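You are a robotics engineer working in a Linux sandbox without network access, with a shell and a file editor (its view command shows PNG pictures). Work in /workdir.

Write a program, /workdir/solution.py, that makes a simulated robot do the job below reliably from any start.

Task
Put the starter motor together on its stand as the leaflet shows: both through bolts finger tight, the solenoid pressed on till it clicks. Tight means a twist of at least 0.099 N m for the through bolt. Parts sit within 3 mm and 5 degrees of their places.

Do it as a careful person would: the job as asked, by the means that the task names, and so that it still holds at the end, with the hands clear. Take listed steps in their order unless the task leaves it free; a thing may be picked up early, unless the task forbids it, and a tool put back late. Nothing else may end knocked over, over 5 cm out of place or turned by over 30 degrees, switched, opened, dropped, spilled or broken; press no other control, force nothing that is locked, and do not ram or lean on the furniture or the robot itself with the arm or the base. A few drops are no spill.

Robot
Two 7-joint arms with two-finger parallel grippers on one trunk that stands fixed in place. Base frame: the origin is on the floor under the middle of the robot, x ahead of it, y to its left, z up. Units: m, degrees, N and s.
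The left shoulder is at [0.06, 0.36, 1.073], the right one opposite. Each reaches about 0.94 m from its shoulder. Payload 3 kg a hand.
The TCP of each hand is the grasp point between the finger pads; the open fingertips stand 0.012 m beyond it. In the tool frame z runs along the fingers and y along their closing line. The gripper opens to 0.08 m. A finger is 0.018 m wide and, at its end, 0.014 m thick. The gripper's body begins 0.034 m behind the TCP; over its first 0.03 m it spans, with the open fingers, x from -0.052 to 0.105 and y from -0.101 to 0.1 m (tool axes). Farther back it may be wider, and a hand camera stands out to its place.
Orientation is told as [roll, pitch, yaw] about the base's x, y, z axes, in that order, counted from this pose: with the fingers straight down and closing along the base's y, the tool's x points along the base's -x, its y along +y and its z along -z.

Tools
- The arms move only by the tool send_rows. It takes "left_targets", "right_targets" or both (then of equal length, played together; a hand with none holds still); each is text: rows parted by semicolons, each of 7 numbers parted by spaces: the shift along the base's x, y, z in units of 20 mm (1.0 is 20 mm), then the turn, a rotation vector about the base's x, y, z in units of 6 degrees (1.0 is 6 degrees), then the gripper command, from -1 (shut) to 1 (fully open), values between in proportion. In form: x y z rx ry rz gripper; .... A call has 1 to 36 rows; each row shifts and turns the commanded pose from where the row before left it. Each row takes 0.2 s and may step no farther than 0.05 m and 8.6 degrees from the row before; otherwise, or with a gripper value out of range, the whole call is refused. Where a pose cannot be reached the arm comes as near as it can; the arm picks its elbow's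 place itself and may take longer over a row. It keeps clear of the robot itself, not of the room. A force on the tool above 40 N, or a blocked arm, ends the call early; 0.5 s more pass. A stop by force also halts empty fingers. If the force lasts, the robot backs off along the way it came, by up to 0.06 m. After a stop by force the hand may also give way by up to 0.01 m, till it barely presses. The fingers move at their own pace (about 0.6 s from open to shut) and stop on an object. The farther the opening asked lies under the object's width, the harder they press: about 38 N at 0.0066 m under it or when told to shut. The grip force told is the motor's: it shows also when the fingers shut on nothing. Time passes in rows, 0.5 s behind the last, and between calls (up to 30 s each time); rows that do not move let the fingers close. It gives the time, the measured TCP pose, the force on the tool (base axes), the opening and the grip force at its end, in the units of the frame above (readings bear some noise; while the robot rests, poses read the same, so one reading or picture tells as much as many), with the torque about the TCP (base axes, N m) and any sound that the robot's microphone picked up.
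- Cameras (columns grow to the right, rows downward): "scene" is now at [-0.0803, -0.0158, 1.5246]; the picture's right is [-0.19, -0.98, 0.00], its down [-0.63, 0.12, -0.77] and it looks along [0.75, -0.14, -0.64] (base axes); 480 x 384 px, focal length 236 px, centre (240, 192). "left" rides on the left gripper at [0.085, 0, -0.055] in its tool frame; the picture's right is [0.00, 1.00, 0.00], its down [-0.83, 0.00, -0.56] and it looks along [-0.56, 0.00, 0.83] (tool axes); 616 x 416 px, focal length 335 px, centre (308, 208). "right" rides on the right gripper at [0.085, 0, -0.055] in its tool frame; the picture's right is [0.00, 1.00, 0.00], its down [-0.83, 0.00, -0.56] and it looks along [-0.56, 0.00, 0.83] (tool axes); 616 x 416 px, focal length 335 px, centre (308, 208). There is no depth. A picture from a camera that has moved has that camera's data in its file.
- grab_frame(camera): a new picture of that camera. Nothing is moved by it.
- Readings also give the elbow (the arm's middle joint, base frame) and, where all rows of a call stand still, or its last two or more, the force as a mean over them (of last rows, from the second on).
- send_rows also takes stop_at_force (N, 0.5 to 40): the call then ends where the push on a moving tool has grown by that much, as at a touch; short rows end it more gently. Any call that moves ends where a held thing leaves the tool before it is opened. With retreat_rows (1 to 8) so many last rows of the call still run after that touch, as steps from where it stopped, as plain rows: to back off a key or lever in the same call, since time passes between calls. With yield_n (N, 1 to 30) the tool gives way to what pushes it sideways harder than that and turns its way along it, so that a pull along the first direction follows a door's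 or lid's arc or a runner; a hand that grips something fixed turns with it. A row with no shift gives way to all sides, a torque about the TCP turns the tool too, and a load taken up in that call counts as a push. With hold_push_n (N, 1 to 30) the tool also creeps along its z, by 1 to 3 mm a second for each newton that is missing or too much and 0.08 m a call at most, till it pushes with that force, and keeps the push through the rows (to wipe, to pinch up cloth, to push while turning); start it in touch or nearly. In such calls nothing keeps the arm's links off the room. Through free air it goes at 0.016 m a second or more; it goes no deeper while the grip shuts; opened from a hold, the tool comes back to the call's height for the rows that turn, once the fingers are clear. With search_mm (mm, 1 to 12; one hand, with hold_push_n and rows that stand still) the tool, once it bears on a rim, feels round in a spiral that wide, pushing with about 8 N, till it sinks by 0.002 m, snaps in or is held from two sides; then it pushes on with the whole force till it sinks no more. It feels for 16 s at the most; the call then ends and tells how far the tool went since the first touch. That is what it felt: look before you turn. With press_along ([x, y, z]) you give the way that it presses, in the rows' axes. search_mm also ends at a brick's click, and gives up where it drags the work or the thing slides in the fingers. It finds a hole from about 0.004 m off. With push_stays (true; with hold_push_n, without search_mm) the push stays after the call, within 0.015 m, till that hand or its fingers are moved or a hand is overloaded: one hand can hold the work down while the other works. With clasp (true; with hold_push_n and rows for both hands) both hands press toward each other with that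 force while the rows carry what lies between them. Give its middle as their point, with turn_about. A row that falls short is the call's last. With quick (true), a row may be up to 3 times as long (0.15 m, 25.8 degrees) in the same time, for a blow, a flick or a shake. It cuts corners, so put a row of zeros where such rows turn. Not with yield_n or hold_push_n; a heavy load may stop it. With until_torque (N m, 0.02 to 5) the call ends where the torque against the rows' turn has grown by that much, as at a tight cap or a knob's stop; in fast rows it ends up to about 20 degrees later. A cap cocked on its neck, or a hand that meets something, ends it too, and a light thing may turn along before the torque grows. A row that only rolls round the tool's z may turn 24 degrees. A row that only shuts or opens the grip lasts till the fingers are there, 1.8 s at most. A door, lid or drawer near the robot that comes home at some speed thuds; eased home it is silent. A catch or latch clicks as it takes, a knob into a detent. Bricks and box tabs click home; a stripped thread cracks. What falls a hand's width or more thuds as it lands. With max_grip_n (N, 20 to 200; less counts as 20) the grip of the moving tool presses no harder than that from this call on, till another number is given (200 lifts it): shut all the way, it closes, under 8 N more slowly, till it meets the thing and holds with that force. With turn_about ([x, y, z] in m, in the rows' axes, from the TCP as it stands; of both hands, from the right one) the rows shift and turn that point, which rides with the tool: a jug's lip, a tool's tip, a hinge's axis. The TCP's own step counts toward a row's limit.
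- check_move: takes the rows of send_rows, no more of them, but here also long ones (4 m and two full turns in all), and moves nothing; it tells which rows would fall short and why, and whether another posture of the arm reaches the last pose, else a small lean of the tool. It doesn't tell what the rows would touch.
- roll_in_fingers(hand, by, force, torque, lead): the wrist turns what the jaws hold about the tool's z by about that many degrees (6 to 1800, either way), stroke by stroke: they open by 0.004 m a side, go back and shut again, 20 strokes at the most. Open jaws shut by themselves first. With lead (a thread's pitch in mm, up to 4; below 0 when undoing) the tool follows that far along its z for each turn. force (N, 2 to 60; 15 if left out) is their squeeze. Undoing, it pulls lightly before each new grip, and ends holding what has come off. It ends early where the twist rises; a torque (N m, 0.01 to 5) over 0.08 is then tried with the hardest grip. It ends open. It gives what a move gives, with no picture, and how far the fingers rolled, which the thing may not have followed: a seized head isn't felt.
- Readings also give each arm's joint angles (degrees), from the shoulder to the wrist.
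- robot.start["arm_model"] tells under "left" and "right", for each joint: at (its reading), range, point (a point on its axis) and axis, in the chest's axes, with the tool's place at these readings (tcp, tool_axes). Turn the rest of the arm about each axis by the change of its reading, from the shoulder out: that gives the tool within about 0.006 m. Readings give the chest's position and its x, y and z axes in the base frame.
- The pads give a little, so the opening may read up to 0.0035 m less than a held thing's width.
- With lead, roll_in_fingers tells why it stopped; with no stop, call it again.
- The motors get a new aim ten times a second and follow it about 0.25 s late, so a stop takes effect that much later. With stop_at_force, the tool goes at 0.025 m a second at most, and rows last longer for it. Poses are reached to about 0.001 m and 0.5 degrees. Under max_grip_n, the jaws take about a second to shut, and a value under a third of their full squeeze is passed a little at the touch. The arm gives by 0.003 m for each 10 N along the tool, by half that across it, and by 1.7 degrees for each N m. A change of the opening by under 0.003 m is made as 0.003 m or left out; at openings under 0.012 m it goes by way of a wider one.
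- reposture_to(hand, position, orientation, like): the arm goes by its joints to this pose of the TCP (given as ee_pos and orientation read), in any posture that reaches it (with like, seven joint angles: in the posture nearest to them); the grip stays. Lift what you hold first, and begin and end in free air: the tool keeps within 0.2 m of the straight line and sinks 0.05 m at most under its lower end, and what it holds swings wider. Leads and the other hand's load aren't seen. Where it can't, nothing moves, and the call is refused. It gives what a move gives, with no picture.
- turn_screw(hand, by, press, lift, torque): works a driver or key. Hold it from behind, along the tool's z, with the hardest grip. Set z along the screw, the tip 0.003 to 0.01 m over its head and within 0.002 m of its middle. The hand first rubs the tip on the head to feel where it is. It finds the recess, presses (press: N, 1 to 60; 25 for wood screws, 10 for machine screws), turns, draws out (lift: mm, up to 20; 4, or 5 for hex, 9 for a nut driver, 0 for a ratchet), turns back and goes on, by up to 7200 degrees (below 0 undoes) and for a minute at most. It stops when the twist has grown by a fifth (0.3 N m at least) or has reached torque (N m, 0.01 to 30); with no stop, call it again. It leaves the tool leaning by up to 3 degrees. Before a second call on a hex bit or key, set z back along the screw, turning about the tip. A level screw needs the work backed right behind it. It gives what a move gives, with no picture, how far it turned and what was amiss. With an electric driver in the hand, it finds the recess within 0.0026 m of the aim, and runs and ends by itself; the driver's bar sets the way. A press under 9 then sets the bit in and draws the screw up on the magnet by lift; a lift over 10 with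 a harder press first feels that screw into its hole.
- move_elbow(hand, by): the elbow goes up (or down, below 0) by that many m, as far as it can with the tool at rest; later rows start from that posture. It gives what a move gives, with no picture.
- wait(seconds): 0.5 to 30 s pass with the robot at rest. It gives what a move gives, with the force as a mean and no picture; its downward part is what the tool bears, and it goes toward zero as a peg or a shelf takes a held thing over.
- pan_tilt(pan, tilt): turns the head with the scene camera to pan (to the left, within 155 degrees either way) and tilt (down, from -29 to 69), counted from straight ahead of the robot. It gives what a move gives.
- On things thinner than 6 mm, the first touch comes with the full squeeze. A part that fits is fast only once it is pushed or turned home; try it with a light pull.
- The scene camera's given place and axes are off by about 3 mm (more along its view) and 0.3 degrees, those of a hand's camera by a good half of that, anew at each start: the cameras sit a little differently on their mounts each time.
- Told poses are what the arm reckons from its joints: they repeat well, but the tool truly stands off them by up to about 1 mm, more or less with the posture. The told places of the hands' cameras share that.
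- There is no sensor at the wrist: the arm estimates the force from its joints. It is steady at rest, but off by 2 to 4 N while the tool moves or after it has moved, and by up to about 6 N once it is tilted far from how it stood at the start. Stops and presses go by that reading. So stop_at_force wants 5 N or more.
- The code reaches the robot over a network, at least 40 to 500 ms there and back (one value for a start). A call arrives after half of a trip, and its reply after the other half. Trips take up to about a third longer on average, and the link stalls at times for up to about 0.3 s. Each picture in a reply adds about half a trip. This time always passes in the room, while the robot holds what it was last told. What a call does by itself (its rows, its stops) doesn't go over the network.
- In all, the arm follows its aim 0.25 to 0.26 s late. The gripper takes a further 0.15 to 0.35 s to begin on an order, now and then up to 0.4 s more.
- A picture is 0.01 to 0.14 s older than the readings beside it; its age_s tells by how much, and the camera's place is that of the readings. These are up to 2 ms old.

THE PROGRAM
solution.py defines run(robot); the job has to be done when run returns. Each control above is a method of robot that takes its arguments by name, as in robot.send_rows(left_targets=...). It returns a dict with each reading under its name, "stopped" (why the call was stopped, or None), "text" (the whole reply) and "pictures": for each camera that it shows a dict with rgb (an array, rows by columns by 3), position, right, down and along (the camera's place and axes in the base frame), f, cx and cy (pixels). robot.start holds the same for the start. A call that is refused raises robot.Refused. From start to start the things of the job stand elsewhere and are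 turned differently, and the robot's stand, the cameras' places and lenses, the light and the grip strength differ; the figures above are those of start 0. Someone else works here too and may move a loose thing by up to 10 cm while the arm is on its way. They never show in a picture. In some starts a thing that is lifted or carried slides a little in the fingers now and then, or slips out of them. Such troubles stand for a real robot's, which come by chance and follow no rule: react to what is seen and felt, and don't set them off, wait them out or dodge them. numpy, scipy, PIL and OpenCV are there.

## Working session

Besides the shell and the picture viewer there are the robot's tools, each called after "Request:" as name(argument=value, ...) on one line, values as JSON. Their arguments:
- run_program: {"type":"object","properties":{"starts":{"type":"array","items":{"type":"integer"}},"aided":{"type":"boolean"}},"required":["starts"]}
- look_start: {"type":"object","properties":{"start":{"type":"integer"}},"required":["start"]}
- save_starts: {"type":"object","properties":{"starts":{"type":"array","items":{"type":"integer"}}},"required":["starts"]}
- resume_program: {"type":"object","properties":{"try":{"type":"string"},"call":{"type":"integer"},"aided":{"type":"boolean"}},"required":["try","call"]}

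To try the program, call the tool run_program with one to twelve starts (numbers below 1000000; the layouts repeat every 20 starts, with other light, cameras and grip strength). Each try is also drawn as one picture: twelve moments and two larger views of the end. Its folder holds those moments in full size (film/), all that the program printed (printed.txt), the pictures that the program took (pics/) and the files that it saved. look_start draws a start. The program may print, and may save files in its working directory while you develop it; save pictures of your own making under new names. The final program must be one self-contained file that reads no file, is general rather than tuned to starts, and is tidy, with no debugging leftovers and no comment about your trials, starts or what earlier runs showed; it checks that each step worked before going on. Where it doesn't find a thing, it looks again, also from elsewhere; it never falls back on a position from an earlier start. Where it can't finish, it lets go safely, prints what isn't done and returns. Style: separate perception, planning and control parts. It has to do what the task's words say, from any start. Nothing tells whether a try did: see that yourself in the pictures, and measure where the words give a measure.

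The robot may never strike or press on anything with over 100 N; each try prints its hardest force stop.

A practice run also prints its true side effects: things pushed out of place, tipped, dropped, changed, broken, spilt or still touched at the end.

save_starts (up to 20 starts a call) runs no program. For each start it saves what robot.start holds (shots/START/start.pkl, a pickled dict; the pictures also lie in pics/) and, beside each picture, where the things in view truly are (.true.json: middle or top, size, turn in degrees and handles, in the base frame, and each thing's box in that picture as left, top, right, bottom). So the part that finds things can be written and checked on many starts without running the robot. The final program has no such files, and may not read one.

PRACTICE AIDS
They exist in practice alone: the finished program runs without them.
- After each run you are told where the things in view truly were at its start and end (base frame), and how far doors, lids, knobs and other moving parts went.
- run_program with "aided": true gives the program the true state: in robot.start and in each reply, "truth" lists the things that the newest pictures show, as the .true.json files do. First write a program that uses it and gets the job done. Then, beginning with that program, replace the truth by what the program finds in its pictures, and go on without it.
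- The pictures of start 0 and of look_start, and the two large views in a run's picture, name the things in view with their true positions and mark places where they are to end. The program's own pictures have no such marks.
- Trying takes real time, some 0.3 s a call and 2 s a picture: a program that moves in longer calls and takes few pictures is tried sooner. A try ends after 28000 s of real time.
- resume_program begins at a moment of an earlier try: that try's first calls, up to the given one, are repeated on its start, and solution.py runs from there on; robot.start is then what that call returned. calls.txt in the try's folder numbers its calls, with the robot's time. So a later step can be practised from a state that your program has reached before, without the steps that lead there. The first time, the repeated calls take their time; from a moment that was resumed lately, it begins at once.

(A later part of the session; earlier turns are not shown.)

Request:
run_program(starts=[80,6,12,16,75,70,40,41], aided=true)

```text
start 80: the program ran to its end; ended at 608 s after 306 calls; force stops 0; side effects: none; picture: runs/032_start80/film.png
truly, at the start (base frame, m): pinion drive middle [0.632, 0.039, 0.763], turned -73.0 degrees; ring gear middle [0.625, 0.135, 0.752], turned -65.0 degrees; planet carrier middle [0.86, 0.06, 0.79], turned -90.0 degrees; planet gear middle [0.647, -0.058, 0.746], turned -114.0 degrees; planet gear middle [0.646, -0.137, 0.746], turned -81.0 degrees; planet gear middle [0.592, -0.172, 0.746], turned -63.0 degrees; gear cover middle [0.759, 0.185, 0.749], turned -62.0 degrees; armature middle [0.86, 0.14, 0.798], turned -90.0 degrees; field yoke middle [0.79, -0.313, 0.774], turned -78.0 degrees; brush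 holder middle [0.754, 0.044, 0.748], turned -117.0 degrees; end cover middle [0.727, -0.399, 0.755], turned -88.0 degrees; solenoid plunger middle [0.86, -0.305, 0.77], turned -90.0 degrees; through bolt middle [0.857, -0.36, 0.812], turned -90.0 degrees; through bolt middle [0.863, -0.415, 0.812], turned -90.0 degrees; solenoid middle [0.651, -0.316, 0.777], turned -65.0 degrees; starter nose housing middle [0.77, -0.142, 0.79], turned -90.0 degrees
truly, at the end (base frame, m): ring gear middle [0.771, -0.12, 0.838], turned -87.0 degrees; gear cover middle [0.771, -0.12, 0.856], turned -77.0 degrees; armature middle [0.86, 0.14, 0.798], turned -90.0 degrees; field yoke middle [0.79, -0.313, 0.774], turned -78.0 degrees; brush holder middle [0.754, 0.044, 0.748], turned -117.0 degrees; end cover middle [0.727, -0.399, 0.755], turned -88.0 degrees; solenoid plunger middle [0.86, -0.305, 0.77], turned -90.0 degrees; through bolt middle [0.857, -0.36, 0.812], turned -90.0 degrees; through bolt middle [0.863, -0.415, 0.812], turned -90.0 degrees; solenoid middle [0.651, -0.316, 0.777], turned -65.0 degrees

start 6: the program ran to its end; ended at 357 s after 198 calls; force stops 0; side effects: none; picture: runs/032_start6/film.png
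truly, at the start (base frame, m): pinion drive middle [0.593, 0.008, 0.763], turned -69.0 degrees; ring gear middle [0.661, 0.189, 0.752], turned -57.0 degrees; planet carrier middle [0.86, 0.06, 0.79], turned -90.0 degrees; planet gear middle [0.573, -0.155, 0.746], turned -66.0 degrees; planet gear middle [0.6, -0.231, 0.746], turned -90.0 degrees; planet gear middle [0.589, -0.081, 0.746], turned -97.0 degrees; gear cover middle [0.778, 0.179, 0.749], turned -108.0 degrees; armature middle [0.86, 0.14, 0.798], turned -90.0 degrees; field yoke middle [0.718, -0.276, 0.774], turned -104.0 degrees; brush holder middle [0.742, 0.071, 0.748], turned -103.0 degrees; end cover middle [0.754, -0.386, 0.755], turned -67.0 degrees; solenoid plunger middle [0.86, -0.305, 0.77], turned -90.0 degrees; through bolt middle [0.857, -0.36, 0.812], turned -90.0 degrees; through bolt middle [0.863, -0.415, 0.812], turned -90.0 degrees; solenoid middle [0.631, -0.347, 0.777], turned -115.0 degrees; starter nose housing middle [0.77, -0.142, 0.79], turned -90.0 degrees
truly, at the end (base frame, m): ring gear middle [0.77, -0.119, 0.838], turned -57.0 degrees; gear cover middle [0.77, -0.12, 0.856], turned -123.0 degrees; armature middle [0.86, 0.14, 0.798], turned -90.0 degrees; field yoke middle [0.718, -0.276, 0.774], turned -104.0 degrees; brush holder middle [0.742, 0.071, 0.748], turned -103.0 degrees; end cover middle [0.754, -0.386, 0.755], turned -67.0 degrees; solenoid plunger middle [0.86, -0.305, 0.77], turned -90.0 degrees; through bolt middle [0.857, -0.36, 0.812], turned -90.0 degrees; through bolt middle [0.863, -0.415, 0.812], turned -90.0 degrees; solenoid middle [0.631, -0.347, 0.777], turned -115.0 degrees

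start 12: the program ran to its end; ended at 413 s after 183 calls; force stops 0; side effects: none; picture: runs/032_start12/film.png
truly, at the start (base frame, m): pinion drive middle [0.571, -0.088, 0.763], turned -101.0 degrees; ring gear middle [0.601, 0.174, 0.752], turned -89.0 degrees; planet carrier middle [0.86, 0.06, 0.79], turned -90.0 degrees; planet gear middle [0.624, -0.061, 0.746], turned -81.0 degrees; planet gear middle [0.663, -0.198, 0.746], turned -54.0 degrees; planet gear middle [0.668, -0.072, 0.746], turned -121.0 degrees; gear cover middle [0.633, 0.043, 0.749], turned -75.0 degrees; armature middle [0.86, 0.14, 0.798], turned -90.0 degrees; field yoke middle [0.772, -0.267, 0.774], turned -94.0 degrees; brush holder middle [0.737, 0.028, 0.748], turned -101.0 degrees; end cover middle [0.651, -0.363, 0.755], turned -72.0 degrees; solenoid plunger middle [0.86, -0.305, 0.77], turned -90.0 degrees; through bolt middle [0.857, -0.36, 0.812], turned -90.0 degrees; through bolt middle [0.863, -0.415, 0.812], turned -90.0 degrees; solenoid middle [0.621, -0.267, 0.777], turned -125.0 degrees
truly, at the end (base frame, m): ring gear middle [0.77, -0.119, 0.838], turned -115.0 degrees; planet carrier middle [0.77, -0.119, 0.804], turned -93.0 degrees; planet gear middle [0.785, -0.119, 0.842], turned -88.0 degrees; planet gear middle [0.762, -0.131, 0.842], turned -39.0 degrees; planet gear middle [0.763, -0.106, 0.842], turned -144.0 degrees; gear cover middle [0.77, -0.119, 0.856], turned -105.0 degrees; armature middle [0.86, 0.14, 0.798], turned -90.0 degrees; field yoke middle [0.772, -0.267, 0.774], turned -94.0 degrees; brush holder middle [0.737, 0.028, 0.748], turned -101.0 degrees; end cover middle [0.651, -0.363, 0.755], turned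 -72.0 degrees; solenoid plunger middle [0.86, -0.305, 0.77], turned -90.0 degrees; through bolt middle [0.857, -0.36, 0.812], turned -90.0 degrees; through bolt middle [0.863, -0.415, 0.812], turned -90.0 degrees; solenoid middle [0.621, -0.267, 0.777], turned -125.0 degrees

start 16: the program ran to its end; ended at 335 s after 184 calls; force stops 0; side effects: none; picture: runs/032_start16/film.png
truly, at the start (base frame, m): pinion drive middle [0.653, 0.049, 0.763], turned -119.0 degrees; ring gear middle [0.629, 0.169, 0.752], turned -74.0 degrees; planet carrier middle [0.86, 0.06, 0.79], turned -90.0 degrees; planet gear middle [0.608, -0.079, 0.746], turned -104.0 degrees; planet gear middle [0.634, -0.25, 0.746], turned -82.0 degrees; planet gear middle [0.679, -0.273, 0.746], turned -124.0 degrees; gear cover middle [0.77, 0.173, 0.749], turned -72.0 degrees; armature middle [0.86, 0.14, 0.798], turned -90.0 degrees; field yoke middle [0.754, -0.262, 0.774], turned -85.0 degrees; brush holder middle [0.756, 0.059, 0.748], turned -98.0 degrees; end cover middle [0.656, -0.419, 0.755], turned -88.0 degrees; solenoid plunger middle [0.86, -0.305, 0.77], turned -90.0 degrees; through bolt middle [0.857, -0.36, 0.812], turned -90.0 degrees; through bolt middle [0.863, -0.415, 0.812], turned -90.0 degrees; solenoid middle [0.67, -0.187, 0.777], turned -80.0 degrees; starter nose housing middle [0.77, -0.142, 0.79], turned -90.0 degrees
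truly, at the end (base frame, m): ring gear middle [0.771, -0.12, 0.838], turned -104.0 degrees; gear cover middle [0.771, -0.12, 0.856], turned -87.0 degrees; armature middle [0.86, 0.14, 0.798], turned -90.0 degrees; field yoke middle [0.754, -0.262, 0.774], turned -85.0 degrees; brush holder middle [0.756, 0.059, 0.748], turned -98.0 degrees; end cover middle [0.656, -0.419, 0.755], turned -88.0 degrees; solenoid plunger middle [0.86, -0.305, 0.77], turned -90.0 degrees; through bolt middle [0.857, -0.36, 0.812], turned -90.0 degrees; through bolt middle [0.863, -0.415, 0.812], turned -90.0 degrees; solenoid middle [0.67, -0.187, 0.777], turned -80.0 degrees

start 75: the program ran to its end; ended at 477 s after 204 calls; force stops 0; side effects: none; picture: runs/032_start75/film.png
truly, at the start (base frame, m): pinion drive middle [0.674, 0.026, 0.763], turned -104.0 degrees; ring gear middle [0.589, 0.136, 0.752], turned -79.0 degrees; planet carrier middle [0.86, 0.06, 0.79], turned -90.0 degrees; planet gear middle [0.603, -0.008, 0.746], turned -74.0 degrees; planet gear middle [0.635, -0.055, 0.746], turned -67.0 degrees; planet gear middle [0.671, -0.11, 0.746], turned -117.0 degrees; gear cover middle [0.741, 0.199, 0.749], turned -78.0 degrees; armature middle [0.86, 0.14, 0.798], turned -90.0 degrees; field yoke middle [0.739, -0.308, 0.774], turned -115.0 degrees; brush holder middle [0.766, 0.026, 0.748], turned -101.0 degrees; end cover middle [0.615, -0.385, 0.755], turned -59.0 degrees; solenoid plunger middle [0.86, -0.305, 0.77], turned -90.0 degrees; through bolt middle [0.857, -0.36, 0.812], turned -90.0 degrees; through bolt middle [0.863, -0.415, 0.812], turned -90.0 degrees; solenoid middle [0.638, -0.26, 0.777], turned -107.0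 degrees; starter nose housing middle [0.77, -0.142, 0.79], turned -90.0 degrees
truly, at the end (base frame, m): ring gear middle [0.77, -0.12, 0.838], turned -122.0 degrees; planet carrier middle [0.77, -0.12, 0.804], turned -86.0 degrees; planet gear middle [0.751, 0.07, 0.746], turned -36.0 degrees; planet gear middle [0.666, 0.072, 0.746], turned -95.0 degrees; gear cover middle [0.741, 0.199, 0.749], turned -78.0 degrees; armature middle [0.86, 0.14, 0.798], turned -90.0 degrees; field yoke middle [0.739, -0.308, 0.774], turned -115.0 degrees; brush holder middle [0.63, 0.275, 0.748], turned -102.0 degrees; end cover middle [0.615, -0.385, 0.755], turned -59.0 degrees; solenoid plunger middle [0.86, -0.305, 0.77], turned -90.0 degrees; through bolt middle [0.857, -0.36, 0.812], turned -90.0 degrees; through bolt middle [0.863, -0.415, 0.812], turned -90.0 degrees; solenoid middle [0.638, -0.26, 0.777], turned -107.0 degrees

start 70: the program ran to its end; ended at 553 s after 246 calls; force stops 0; side effects: none; picture: runs/032_start70/film.png
truly, at the start (base frame, m): pinion drive middle [0.577, 0.05, 0.763], turned -79.0 degrees; ring gear middle [0.672, 0.032, 0.752], turned -87.0 degrees; planet carrier middle [0.86, 0.06, 0.79], turned -90.0 degrees; planet gear middle [0.679, -0.17, 0.746], turned -71.0 degrees; planet gear middle [0.653, -0.042, 0.746], turned -110.0 degrees; planet gear middle [0.628, -0.22, 0.746], turned -113.0 degrees; gear cover middle [0.769, 0.143, 0.749], turned -107.0 degrees; armature middle [0.86, 0.14, 0.798], turned -90.0 degrees; field yoke middle [0.782, -0.271, 0.774], turned -61.0 degrees; brush holder middle [0.786, 0.022, 0.748], turned -70.0 degrees; end cover middle [0.638, -0.398, 0.755],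 turned -56.0 degrees; solenoid plunger middle [0.86, -0.305, 0.77], turned -90.0 degrees; through bolt middle [0.857, -0.36, 0.812], turned -90.0 degrees; through bolt middle [0.863, -0.415, 0.812], turned -90.0 degrees; solenoid middle [0.67, -0.272, 0.777], turned -101.0 degrees; starter nose housing middle [0.77, -0.142, 0.79], turned -90.0 degrees
truly, at the end (base frame, m): ring gear middle [0.77, -0.119, 0.838], turned -117.0 degrees; gear cover middle [0.77, -0.12, 0.856], turned -130.0 degrees; armature middle [0.86, 0.14, 0.798], turned -90.0 degrees; field yoke middle [0.782, -0.271, 0.774], turned -61.0 degrees; brush holder middle [0.786, 0.022, 0.748], turned -70.0 degrees; end cover middle [0.638, -0.398, 0.755], turned -56.0 degrees; solenoid plunger middle [0.86, -0.305, 0.77], turned -90.0 degrees; through bolt middle [0.857, -0.36, 0.812], turned -90.0 degrees; through bolt middle [0.863, -0.415, 0.812], turned -90.0 degrees; solenoid middle [0.738, -0.467, 0.777], turned -101.0 degrees

start 40: the program ran to its end; ended at 461 s after 217 calls; force stops 0; side effects: none; picture: runs/032_start40/film.png
truly, at the start (base frame, m): pinion drive middle [0.632, 0.039, 0.763], turned -73.0 degrees; ring gear middle [0.625, 0.135, 0.752], turned -65.0 degrees; planet carrier middle [0.86, 0.06, 0.79], turned -90.0 degrees; planet gear middle [0.647, -0.058, 0.746], turned -114.0 degrees; planet gear middle [0.646, -0.137, 0.746], turned -81.0 degrees; planet gear middle [0.592, -0.172, 0.746], turned -63.0 degrees; gear cover middle [0.759, 0.185, 0.749], turned -62.0 degrees; armature middle [0.86, 0.14, 0.798], turned -90.0 degrees; field yoke middle [0.79, -0.313, 0.774], turned -78.0 degrees; brush holder middle [0.754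, 0.044, 0.748], turned -117.0 degrees; end cover middle [0.727, -0.399, 0.755], turned -88.0 degrees; solenoid plunger middle [0.86, -0.305, 0.77], turned -90.0 degrees; through bolt middle [0.857, -0.36, 0.812], turned -90.0 degrees; through bolt middle [0.863, -0.415, 0.812], turned -90.0 degrees; solenoid middle [0.651, -0.316, 0.777], turned -65.0 degrees; starter nose housing middle [0.77, -0.142, 0.79], turned -90.0 degrees
truly, at the end (base frame, m): ring gear middle [0.771, -0.12, 0.838], turned -87.0 degrees; gear cover middle [0.77, -0.119, 0.856], turned -77.0 degrees; armature middle [0.86, 0.14, 0.798], turned -90.0 degrees; field yoke middle [0.79, -0.313, 0.774], turned -78.0 degrees; brush holder middle [0.754, 0.044, 0.748], turned -117.0 degrees; end cover middle [0.727, -0.399, 0.755], turned -88.0 degrees; solenoid plunger middle [0.86, -0.305, 0.77], turned -90.0 degrees; through bolt middle [0.857, -0.36, 0.812], turned -90.0 degrees; through bolt middle [0.863, -0.415, 0.812], turned -90.0 degrees; solenoid middle [0.651, -0.316, 0.777], turned -65.0 degrees

start 41: the program ran to its end; ended at 438 s after 234 calls; force stops 0; side effects: none; picture: runs/032_start41/film.png
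truly, at the start (base frame, m): pinion drive middle [0.601, 0.001, 0.763], turned -86.0 degrees; ring gear middle [0.617, 0.12, 0.752], turned -104.0 degrees; planet carrier middle [0.86, 0.06, 0.79], turned -90.0 degrees; planet gear middle [0.684, -0.183, 0.746], turned -69.0 degrees; planet gear middle [0.713, 0.002, 0.746], turned -109.0 degrees; planet gear middle [0.625, -0.087, 0.746], turned -107.0 degrees; gear cover middle [0.74, 0.161, 0.749], turned -97.0 degrees; armature middle [0.86, 0.14, 0.798], turned -90.0 degrees; field yoke middle [0.707, -0.296, 0.774], turned -115.0 degrees; brush holder middle [0.778, 0.04, 0.748], turned -95.0 degrees; end cover middle [0.715, -0.405, 0.755], turned -107.0 degrees; solenoid plunger middle [0.86, -0.305, 0.77], turned -90.0 degrees; through bolt middle [0.857, -0.36, 0.812], turned -90.0 degrees; through bolt middle [0.863, -0.415, 0.812], turned -90.0 degrees; solenoid middle [0.579, -0.297, 0.777], turned -77.0 degrees; starter nose housing middle [0.77, -0.142, 0.79], turned -90.0 degrees
truly, at the end (base frame, m): ring gear middle [0.77, -0.12, 0.838], turned -127.0 degrees; gear cover middle [0.77, -0.12, 0.856], turned -108.0 degrees; armature middle [0.86, 0.14, 0.798], turned -90.0 degrees; field yoke middle [0.63, -0.504, 0.774], turned -153.0 degrees; brush holder middle [0.778, 0.04, 0.748], turned -95.0 degrees; end cover middle [0.715, -0.405, 0.755], turned -107.0 degrees; solenoid plunger middle [0.86, -0.305, 0.77], turned -90.0 degrees; through bolt middle [0.857, -0.36, 0.812], turned -90.0 degrees; through bolt middle [0.863, -0.415, 0.812], turned -90.0 degrees; solenoid middle [0.579, -0.297, 0.777], turned -77.0 degrees
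```

```bash
cd /workdir; for s in 80 6 12 16 75 70 40 41; do echo "#### $s"; grep -E "misturn|TRUTH planet carrier|trying again|Stopped|Traceback|yaw planet carrier|ASIDE|ONWARD|nudged" runs/032_start$s/out.txt | cut -c1-150; done
```

```text
#### 80
  fit 44 yaw planet carrier moved [-0.1  0.  -0.7] [ 0.  -0.   0.7] sup 0.69/476 at [859.4  58.4 744.9] yaw 0.1
planet carrier: it slipped out of the fingers; trying again.
  TRUTH planet carrier [0.86, 0.06, 0.79] [0.745, 0.836] yaw -90.0 tilt 1
  fit 57 yaw planet carrier moved [0.3 0.3 0. ] [ 0.   0.  -0.2] sup 0.69/476 at [859.6  58.8 744.9] yaw 0.7
  TRUTH planet carrier [0.771, -0.12, 0.826] [0.78, 0.871] yaw -93.0 tilt 1
  TRUTH planet carrier [0.77, -0.12, 0.804] [0.759, 0.85] yaw -92.0 tilt 0
  fit 63 yaw planet carrier moved [-0.7  0.  -0.2] [-0.   0.   3.6] sup 0.77/165 at [ 769.1 -121.2  759.1] yaw -1.6
planet gear: the jaws did not close on it; trying again.
  TRUTH planet carrier [0.77, -0.12, 0.804] [0.759, 0.85] yaw -92.0 tilt 0
  TRUTH planet carrier [0.771, -0.12, 0.804] [0.759, 0.85] yaw -91.0 tilt 0
  TRUTH planet carrier [0.771, -0.12, 0.804] [0.759, 0.85] yaw -91.0 tilt 0
#### 6
  fit 26 yaw planet carrier moved [ 0.3  0.1 -0. ] [ 0.  -0.   0.1] sup 0.86/502 at [860.1  60.  745.2] yaw 0.2
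  TRUTH planet carrier [0.77, -0.12, 0.826] [0.781, 0.872] yaw -98.0 tilt 1
  TRUTH planet carrier [0.77, -0.12, 0.804] [0.759, 0.85] yaw -98.0 tilt 0
  fit 32 yaw planet carrier moved [ 0.1  0.1 -0.2] [-0.  -0.   0.2] sup 0.71/185 at [ 770.2 -119.6  759.3] yaw -8.0
   carrier misturn 8.0
  fit 40 yaw planet carrier moved [ 0.6  0.3 -0.1] [ 0.   0.  -3.6] sup 0.66/152 at [ 770.6 -119.1  759.4] yaw -3.9
  TRUTH planet carrier [0.771, -0.119, 0.804] [0.759, 0.85] yaw -94.0 tilt 0
  TRUTH planet carrier [0.771, -0.119, 0.804] [0.759, 0.85] yaw -94.0 tilt 0
  TRUTH planet carrier [0.771, -0.119, 0.804] [0.759, 0.85] yaw -94.0 tilt 0
#### 12
  fit 24 yaw planet carrier moved [-0.9  0.4  0.4] [-0.   0.   0.5] sup 0.77/489 at [859.9  60.1 744.8] yaw 0.1
  TRUTH planet carrier [0.77, -0.119, 0.826] [0.781, 0.872] yaw -99.0 tilt 0
  TRUTH planet carrier [0.77, -0.119, 0.804] [0.759, 0.85] yaw -98.0 tilt 0
  fit 30 yaw planet carrier moved [-0.3 -0.  -0. ] [-0.  -0.   0.1] sup 0.60/169 at [ 769.9 -119.4  758.9] yaw -7.7
   carrier misturn 7.3
  fit 36 yaw planet carrier moved [-0.1  0.2  0.2] [ 0.   0.  -1.8] sup 0.67/150 at [ 769.8 -119.1  759.2] yaw -2.0
  TRUTH planet carrier [0.77, -0.119, 0.804] [0.759, 0.85] yaw -93.0 tilt 0
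  TRUTH planet carrier [0.77, -0.119, 0.804] [0.759, 0.85] yaw -93.0 tilt 0
  TRUTH planet carrier [0.77, -0.119, 0.804] [0.759, 0.85] yaw -93.0 tilt 0
#### 16
  fit 24 yaw planet carrier moved [-0.1 -0.6 -0. ] [-0.  -0.  -0.2] sup 0.86/473 at [860.4  60.1 745. ] yaw 0.2
  TRUTH planet carrier [0.771, -0.12, 0.826] [0.78, 0.871] yaw -84.0 tilt 0
  TRUTH planet carrier [0.771, -0.12, 0.804] [0.759, 0.85] yaw -85.0 tilt 0
  fit 30 yaw planet carrier moved [ 0.6  0.1 -0.5] [ 0.  -0.  -0.1] sup 0.68/160 at [ 771.2 -119.4  759.1] yaw 5.3
   carrier misturn -5.5
  fit 36 yaw planet carrier moved [-0.3  0.1 -0. ] [-0.  -0.  -1.6] sup 0.68/139 at [ 771.  -119.5  759.3] yaw -1.8
  TRUTH planet carrier [0.771, -0.12, 0.804] [0.759, 0.85] yaw -92.0 tilt 0
  TRUTH planet carrier [0.771, -0.119, 0.804] [0.759, 0.85] yaw -92.0 tilt 0
  TRUTH planet carrier [0.771, -0.12, 0.804] [0.759, 0.85] yaw -92.0 tilt 0
#### 75
  fit 27 yaw planet carrier moved [-0.4  0.4  0.2] [-0.  -0.  -0.3] sup 0.84/496 at [860.6  60.  745.5] yaw -0.1
  TRUTH planet carrier [0.774, -0.125, 0.869] [0.823, 0.915] yaw -83.0 tilt 1
  TRUTH planet carrier [0.774, -0.124, 0.869] [0.823, 0.916] yaw -83.0 tilt 2
  TRUTH planet carrier [0.772, -0.122, 0.837] [0.789, 0.884] yaw -83.0 tilt 4
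  TRUTH planet carrier [0.771, -0.122, 0.83] [0.782, 0.878] yaw -84.0 tilt 5
  TRUTH planet carrier [0.77, -0.12, 0.804] [0.759, 0.85] yaw -86.0 tilt 0
planet carrier: it is not in its seat; trying again.
  TRUTH planet carrier [0.77, -0.12, 0.804] [0.759, 0.85] yaw -86.0 tilt 0
plan planet gear tilt 0 right pick [ 671.4 -110.1  762.4] [ 0.29  0.   -0.96] swing -22 w 17.0 place [666.5  71.1 762.4] [ 0.27  0.11 -0.96] swing -13
plan brush holder tilt 0 left pick [766.8  25.7 761.3] [ 0.06 -0.08 -0.99] swing -27 w 46.0 place [630.5 275.1 761.7] [ 0.06 -0.08 -0.99] swing -44 co
plan planet gear tilt 0 left pick [635.9 -54.8 760.3] [ 0.  0. -1.] swing 6 w 17.0 place [750.5  71.1 760.3] [ 0.  0. -1.] swing 23 cost 13 ASIDE  rea
nudged [ 0.2  0.2 -0. ] [-1.6 -0.4  0.1]
planet carrier: it was caught over its seat and has been pressed on; trying again.
  TRUTH planet carrier [0.77, -0.12, 0.804] [0.759, 0.85] yaw -86.0 tilt 0
Stopped: no hand can get at the planet carrier.
#### 70
  fit 34 yaw planet carrier moved [-0.6 -0.1 -0.2] [ 0.   0.  -0.2] sup 0.71/484 at [859.7  59.4 744.5] yaw 0.2
  TRUTH planet carrier [0.77, -0.119, 0.827] [0.781, 0.872] yaw -82.0 tilt 1
  TRUTH planet carrier [0.769, -0.12, 0.804] [0.759, 0.85] yaw -85.0 tilt 0
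  fit 41 yaw planet carrier moved [-1.   0.1  0.8] [-0.   0.  -0.9] sup 0.54/162 at [ 768.2 -120.1  759. ] yaw 5.1
   carrier misturn -5.2
  fit 47 yaw planet carrier moved [ 1.7 -0.5 -0.1] [-0.  -0.   5.1] sup 0.51/139 at [ 769.6 -120.3  759.1] yaw 4.9
  TRUTH planet carrier [0.77, -0.12, 0.804] [0.759, 0.85] yaw -86.0 tilt 0
  TRUTH planet carrier [0.77, -0.12, 0.804] [0.759, 0.85] yaw -86.0 tilt 0
planet gear: it is hard to get at and has been looked at again; trying again.
plan solenoid tilt 0 right pick [ 669.9 -272.1  793.8] [ 0.  0. -1.] swing -1 w 42.0 place [ 738.1 -468.   793.8] [ 0.  0. -1.] swing 17 cost 1 ASIDE 
  TRUTH planet carrier [0.769, -0.12, 0.804] [0.759, 0.85] yaw -85.0 tilt 0
#### 40
  fit 37 yaw planet carrier moved [0.6 0.1 0.7] [0.  0.  0.6] sup 0.84/494 at [859.8  59.3 745.2] yaw 0.3
  TRUTH planet carrier [0.77, -0.119, 0.826] [0.78, 0.871] yaw -86.0 tilt 0
  TRUTH planet carrier [0.77, -0.119, 0.804] [0.759, 0.85] yaw -87.0 tilt 0
  fit 43 yaw planet carrier moved [ 0.1 -0.3 -0.1] [-0.   0.  -0.5] sup 0.71/158 at [ 770.  -119.5  759.4] yaw 3.4
   carrier misturn -3.7
  fit 49 yaw planet carrier moved [-0.3  0.3 -0.5] [ 0.  -0.   0.8] sup 0.68/169 at [ 770.1 -118.6  758.9] yaw 0.6
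  TRUTH planet carrier [0.77, -0.119, 0.804] [0.759, 0.85] yaw -89.0 tilt 0
  TRUTH planet carrier [0.77, -0.119, 0.804] [0.759, 0.85] yaw -89.0 tilt 0
  TRUTH planet carrier [0.77, -0.119, 0.804] [0.759, 0.85] yaw -89.0 tilt 0
#### 41
  fit 25 yaw planet carrier moved [-0.3  0.   0.7] [ 0. -0.  0.] sup 0.86/483 at [860.4  60.5 745.8] yaw 0.1
  TRUTH planet carrier [0.771, -0.12, 0.826] [0.781, 0.872] yaw -82.0 tilt 0
  TRUTH planet carrier [0.771, -0.12, 0.804] [0.759, 0.85] yaw -82.0 tilt 0
  fit 31 yaw planet carrier moved [-0.1  0.1 -0.3] [-0.  -0.   0.4] sup 0.71/168 at [ 771.4 -119.5  759.8] yaw 8.1
   carrier misturn -8.4
  fit 37 yaw planet carrier moved [-1.   1.1 -0.5] [-0.   0.   4.7] sup 0.71/160 at [ 769.6 -119.7  759.2] yaw 4.7
  TRUTH planet carrier [0.769, -0.12, 0.804] [0.759, 0.85] yaw -85.0 tilt 0
  TRUTH planet carrier [0.769, -0.12, 0.804] [0.759, 0.85] yaw -85.0 tilt 0
planet gear: something has been moved; trying again.
plan field yoke tilt 0 right pick [ 707.  -296.3  805.6] [ 0.  0. -1.] swing 17 w 60.0 place [ 629.9 -504.3  806. ] [ 0.  0. -1.] swing -1 cost 2 ASID
  TRUTH planet carrier [0.769, -0.12, 0.804] [0.759, 0.85] yaw -85.0 tilt 0
```

```bash
cd /workdir && sed -n '/===== planet carrier/,$p' runs/032_start75/out.txt | grep -v "^glide" | cut -c1-260 | head -90; cat show.py | head -40
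```

```text
===== planet carrier 166.9
   check left every row is in reach
plan planet carrier tilt 0 left pick [861.   59.6 831.5] [ 0.35 -0.27 -0.9 ] swing -17 w 41.5 place [ 772.5 -122.9  868.5] [ 0.35 -0.27 -0.9 ] swing -4 cost 76   real 233
  fit 27 yaw planet carrier moved [-0.4  0.4  0.2] [-0.  -0.  -0.3] sup 0.84/496 at [860.6  60.  745.5] yaw -0.1
  fit 28 hover planet carrier moved [-0.3  0.3  0.1] [-0.2 -0.   0. ] sup 0.85/298 at [860.4  60.2 745.6] yaw -0.1
grip [-0.7  0.2 -0.3] 41.5 0.0407 37.7 [ 0.8 -1.1  0.8]
   slid? 0.76 0.77 [ 0.2 -0.2 -0.1] [-0. -0. -0.]
      px 0.4 0.2
  fit 29 held planet carrier moved [ 0.  -0.1 -0.1] [0. 0. 0.] sup 0.76/410 at [ 772.6 -123.2  872.3] yaw -0.5
  fit 29 base ring gear moved [ 2.3 -1.7  0.7] [-0. -0.  0.] sup 0.47/288 at [ 774.8 -124.7  828.6] yaw -0.2
   slid? 0.75 0.74 [ 0.2 -0.1 -0.1] [-0.  -0.1 -0. ]
      px 0.6 0.2
  fit 30 held planet carrier moved [ 0.3 -0.2 -0.1] [-0. -0. -0.] sup 0.75/407 at [ 774.3 -125.4  857. ] yaw 7.5
   slid? 0.75 0.75 [-0.  0.  0.] [-0. -0. -0.]
      px 0.0 0.0
  fit 31 held planet carrier moved [ 0.1 -0.  -0. ] [-0. -0.  0.] sup 0.75/407 at [ 774.5 -125.4  857.6] yaw 7.9
   slid? 0.74 0.74 [-0.1  0.1  0. ] [-0. -0. -0.]
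      px 0.2 0.1
  fit 32 held planet carrier moved [ 0. -0. -0.] [-0. -0. -0.] sup 0.74/406 at [ 774.7 -124.6  857.2] yaw 7.9
down True [ 0.4 -0.4 41.3] [-0.2 -1.4  0.3] 0.0406
  TRUTH planet carrier [0.774, -0.125, 0.869] [0.823, 0.915] yaw -83.0 tilt 1
down True [ 1.4 -0.1 41.1] [-0.7  0.2 -0.4] 0.0406
  TRUTH planet carrier [0.774, -0.124, 0.869] [0.823, 0.916] yaw -83.0 tilt 2
down True [-0.2  1.4  8.3] [-0.5 -0.6  0.4] 0.0406
  TRUTH planet carrier [0.772, -0.122, 0.837] [0.789, 0.884] yaw -83.0 tilt 4
down False [-1.   1.   1.7] [-2.7  3.9  2. ] 0.0406
  TRUTH planet carrier [0.771, -0.122, 0.83] [0.782, 0.878] yaw -84.0 tilt 5
  fit 36 seated colour 0.73 planet carrier moved [1.  0.  2.9] [ 0.1 -0.  -0.2] sup 0.40/119 at [ 775.9 -124.6  763.3] yaw 7.5
  fit 37 seated colour 0.76 planet carrier moved [-0.   0.  -0.3] [0.1 0.  1.1] sup 0.28/280 at [ 774.8 -124.6  760.2] yaw -19.1
   near seat [(array([-5.4,  3.5, -0.4]), 1, 0.64, np.float64(0.58)), (array([18.7,  7.8, 17.9]), 19, 0.41, np.float64(0.34)), (array([-5.3,  3.5, -0.4]), 1, 0.64, np.float64(0.58)), (array([ 8.3,  7. , 16.3]), 11, 0.41, np.float64(0.34)), (array([11.2, -3.2, 
  TRUTH planet carrier [0.77, -0.12, 0.804] [0.759, 0.85] yaw -86.0 tilt 0
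planet carrier: it is not in its seat; trying again.
SETBACK at call 119 [('left', array([ 500.8,  449.5, 1050.4]), 0.0796), ('right', array([ 770.7, -133.6,  940.9]), 0.0797)]
  TRUTH planet carrier [0.77, -0.12, 0.804] [0.759, 0.85] yaw -86.0 tilt 0
===== planet carrier 253.6
   check right every row is in reach
plan planet gear tilt 0 right pick [ 671.4 -110.1  762.4] [ 0.29  0.   -0.96] swing -22 w 17.0 place [666.5  71.1 762.4] [ 0.27  0.11 -0.96] swing -13 cost 40 ASIDE  real 368
  fit 41 hover planet gear moved [-0.1  0.1  0. ] [-0. -0. -0.] sup 0.54/118 at [ 671.2 -110.   740.3] yaw -0.0
grip [-0.4  0.7 -0.6] 17.0 0.0146 37.5 [-0.8 -0.3  0.6]
put down [ 0.3  0.7 -0.7] [ 0.7 -0.1  0.8]
  fit 42 close 0.57 tilt 0 planet gear moved [0. 0. 0.] [0. 0. 0.] sup 0.66/209 at [666.5  72.6 740.6] yaw 145.9
===== planet carrier 318.1
   check left every row is in reach
plan brush holder tilt 0 left pick [766.8  25.7 761.3] [ 0.06 -0.08 -0.99] swing -27 w 46.0 place [630.5 275.1 761.7] [ 0.06 -0.08 -0.99] swing -44 cost 41 ASIDE  real 417
  fit 47 yaw brush holder moved [-0.3  0.4  0.4] [-0. -0. -0.] sup 0.80/940 at [766.5  26.2 740.4] yaw -11.6
  fit 48 hover brush holder moved [-0.1 -0.  -0.3] [-0.  0. -0.] sup 0.76/547 at [766.4  26.2 740.1] yaw -11.6
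grip [ 0.7 -0.3  0. ] 46.0 0.0448 37.0 [-0.5 -0.4 -0.5]
put down [ 1.9 -0.6 -0.8] [-0.6 -0.4 -0.3]
  fit 49 close 0.58 tilt 1 brush holder moved [0. 0. 0.] [0. 0. 0.] sup 0.83/1193 at [630.7 275.2 740.8] yaw 167.9
===== planet carrier 374.0
   check left every row is in reach
plan planet gear tilt 0 left pick [635.9 -54.8 760.3] [ 0.  0. -1.] swing 6 w 17.0 place [750.5  71.1 760.3] [ 0.  0. -1.] swing 23 cost 13 ASIDE  real 478
  fit 53 hover planet gear moved [0.  0.7 0. ] [-0. -0.  0.] sup 0.64/103 at [636.  -54.1 740.3] yaw -0.0
grip [-0.1  0.6 -0.7] 17.0 0.0154 36.7 [ 0.1 -0.8 -1.3]
put down [ 0.9 -0.3 -0.7] [-0.3  0.2  0.4]
  fit 54 close 0.63 tilt 1 planet gear moved [0. 0. 0.] [0. 0. 0.] sup 0.68/207 at [751.8  70.6 740.9] yaw -11.6
===== planet carrier 422.6
plan planet carrier tilt 0 right pick [ 774.8 -124.7  866.4] [ 0.  0. -1.] swing -3 w 0.0 place [ 774.8 -124.7  866.4] [ 0.  0. -1.] swing -3 cost 71   real 516
nudged [ 0.2  0.2 -0. ] [-1.6 -0.4  0.1]
  fit 57 seated colour 0.78 planet carrier moved [ 0.2 -0.  -0.7] [0.1 0.1 1.1] sup 0.28/280 at [ 774.9 -124.6  759.8] yaw -19.1
   near seat [(array([-5. ,  3. , -0.9]), 1, 0.61, np.float64(0.55)), (array([ 20.8, -20.6,  16. ]), 25, 0.36, np.float64(0.3)), (array([ 8. ,  6.3, 15.1]), 9, 0.38, np.float64(0.32)), (array([-12.2,  -5. ,  12.1]), 8, 0.32, np.float64(0.27)), (array([ 7.6, -1
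planet carrier: it was caught over its seat and has been pressed on; trying again.
SETBACK at call 202 [('left', array([ 500.2,  448.8, 1049.8]), 0.08), ('right', array([ 770.9, -133.4,  941.5]), 0.08)]
  TRUTH planet carrier [0.77, -0.12, 0.804] [0.759, 0.85] yaw -86.0 tilt 0
===== planet carrier 457.8
Stopped: no hand can get at the planet carrier.
Not done: planet carrier not in place, planet gear not in place, planet gear not in place, planet gear not in place, gear cover not in place, armature not in place, field yoke not in place, brush holder not in place, end cover not in place, through bolt not in
END real 569 calls 204 views 60
exec(open('/workdir/dev.py').read())
SH={p.name:p.shape for p in [leaflet()[0]]+leaflet()[1]}
def load(run):
    log=pickle.load(open(glob.glob(f'/workdir/runs/{run}*/log.pkl')[0],'rb'))
    return log
def mkview(e):
    if e['pic']['rgb'].ndim<3: e['pic']['rgb']=cv2.imdecode(e['pic']['rgb'],1)
    return View(e['pic'],Pose(*e['cam']),Pose(*e['tool']),e['opening'])
def draw(e,scale=1.3,fits=True):
    v=mkview(e); im=cv2.resize((255*(v.rgb/255)**0.8).astype('u1')[...,::-1].copy(),None,fx=scale,fy=scale,interpolation=cv2.INTER_CUBIC)
    for f in e['fits'] if fits else ():
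        P,_=visible_edges(SH[f['name']],Pose(*f['pose']),v,(),spacing=5)
        for u in (v.project(P)+.5)*scale-.5: cv2.circle(im,tuple((u*16).astype(int).tolist()),12,(0,255,0),-1,cv2.LINE_AA,4)
    return im[::-1,::-1].copy()
if __name__=='__main__':
    log=load(sys.argv[1]); ids=[int(a) for a in sys.argv[2].split(',')]; sc=float(sys.argv[3]) if len(sys.argv)>3 else 1.2
    w=int(sys.argv[4]) if len(sys.argv)>4 else 616
    ims=[draw(log[i],sc,'-n' not in sys.argv) for i in ids]; ims=[a[:,int((616-w)/2*sc):int((616-w)/2*sc)+int(w*sc)] for a in ims]
    mont(ims,'v/a.png',None,1,min(len(ids),max(1,int(1600/(w*sc)))),[str(i) for i in ids])
```

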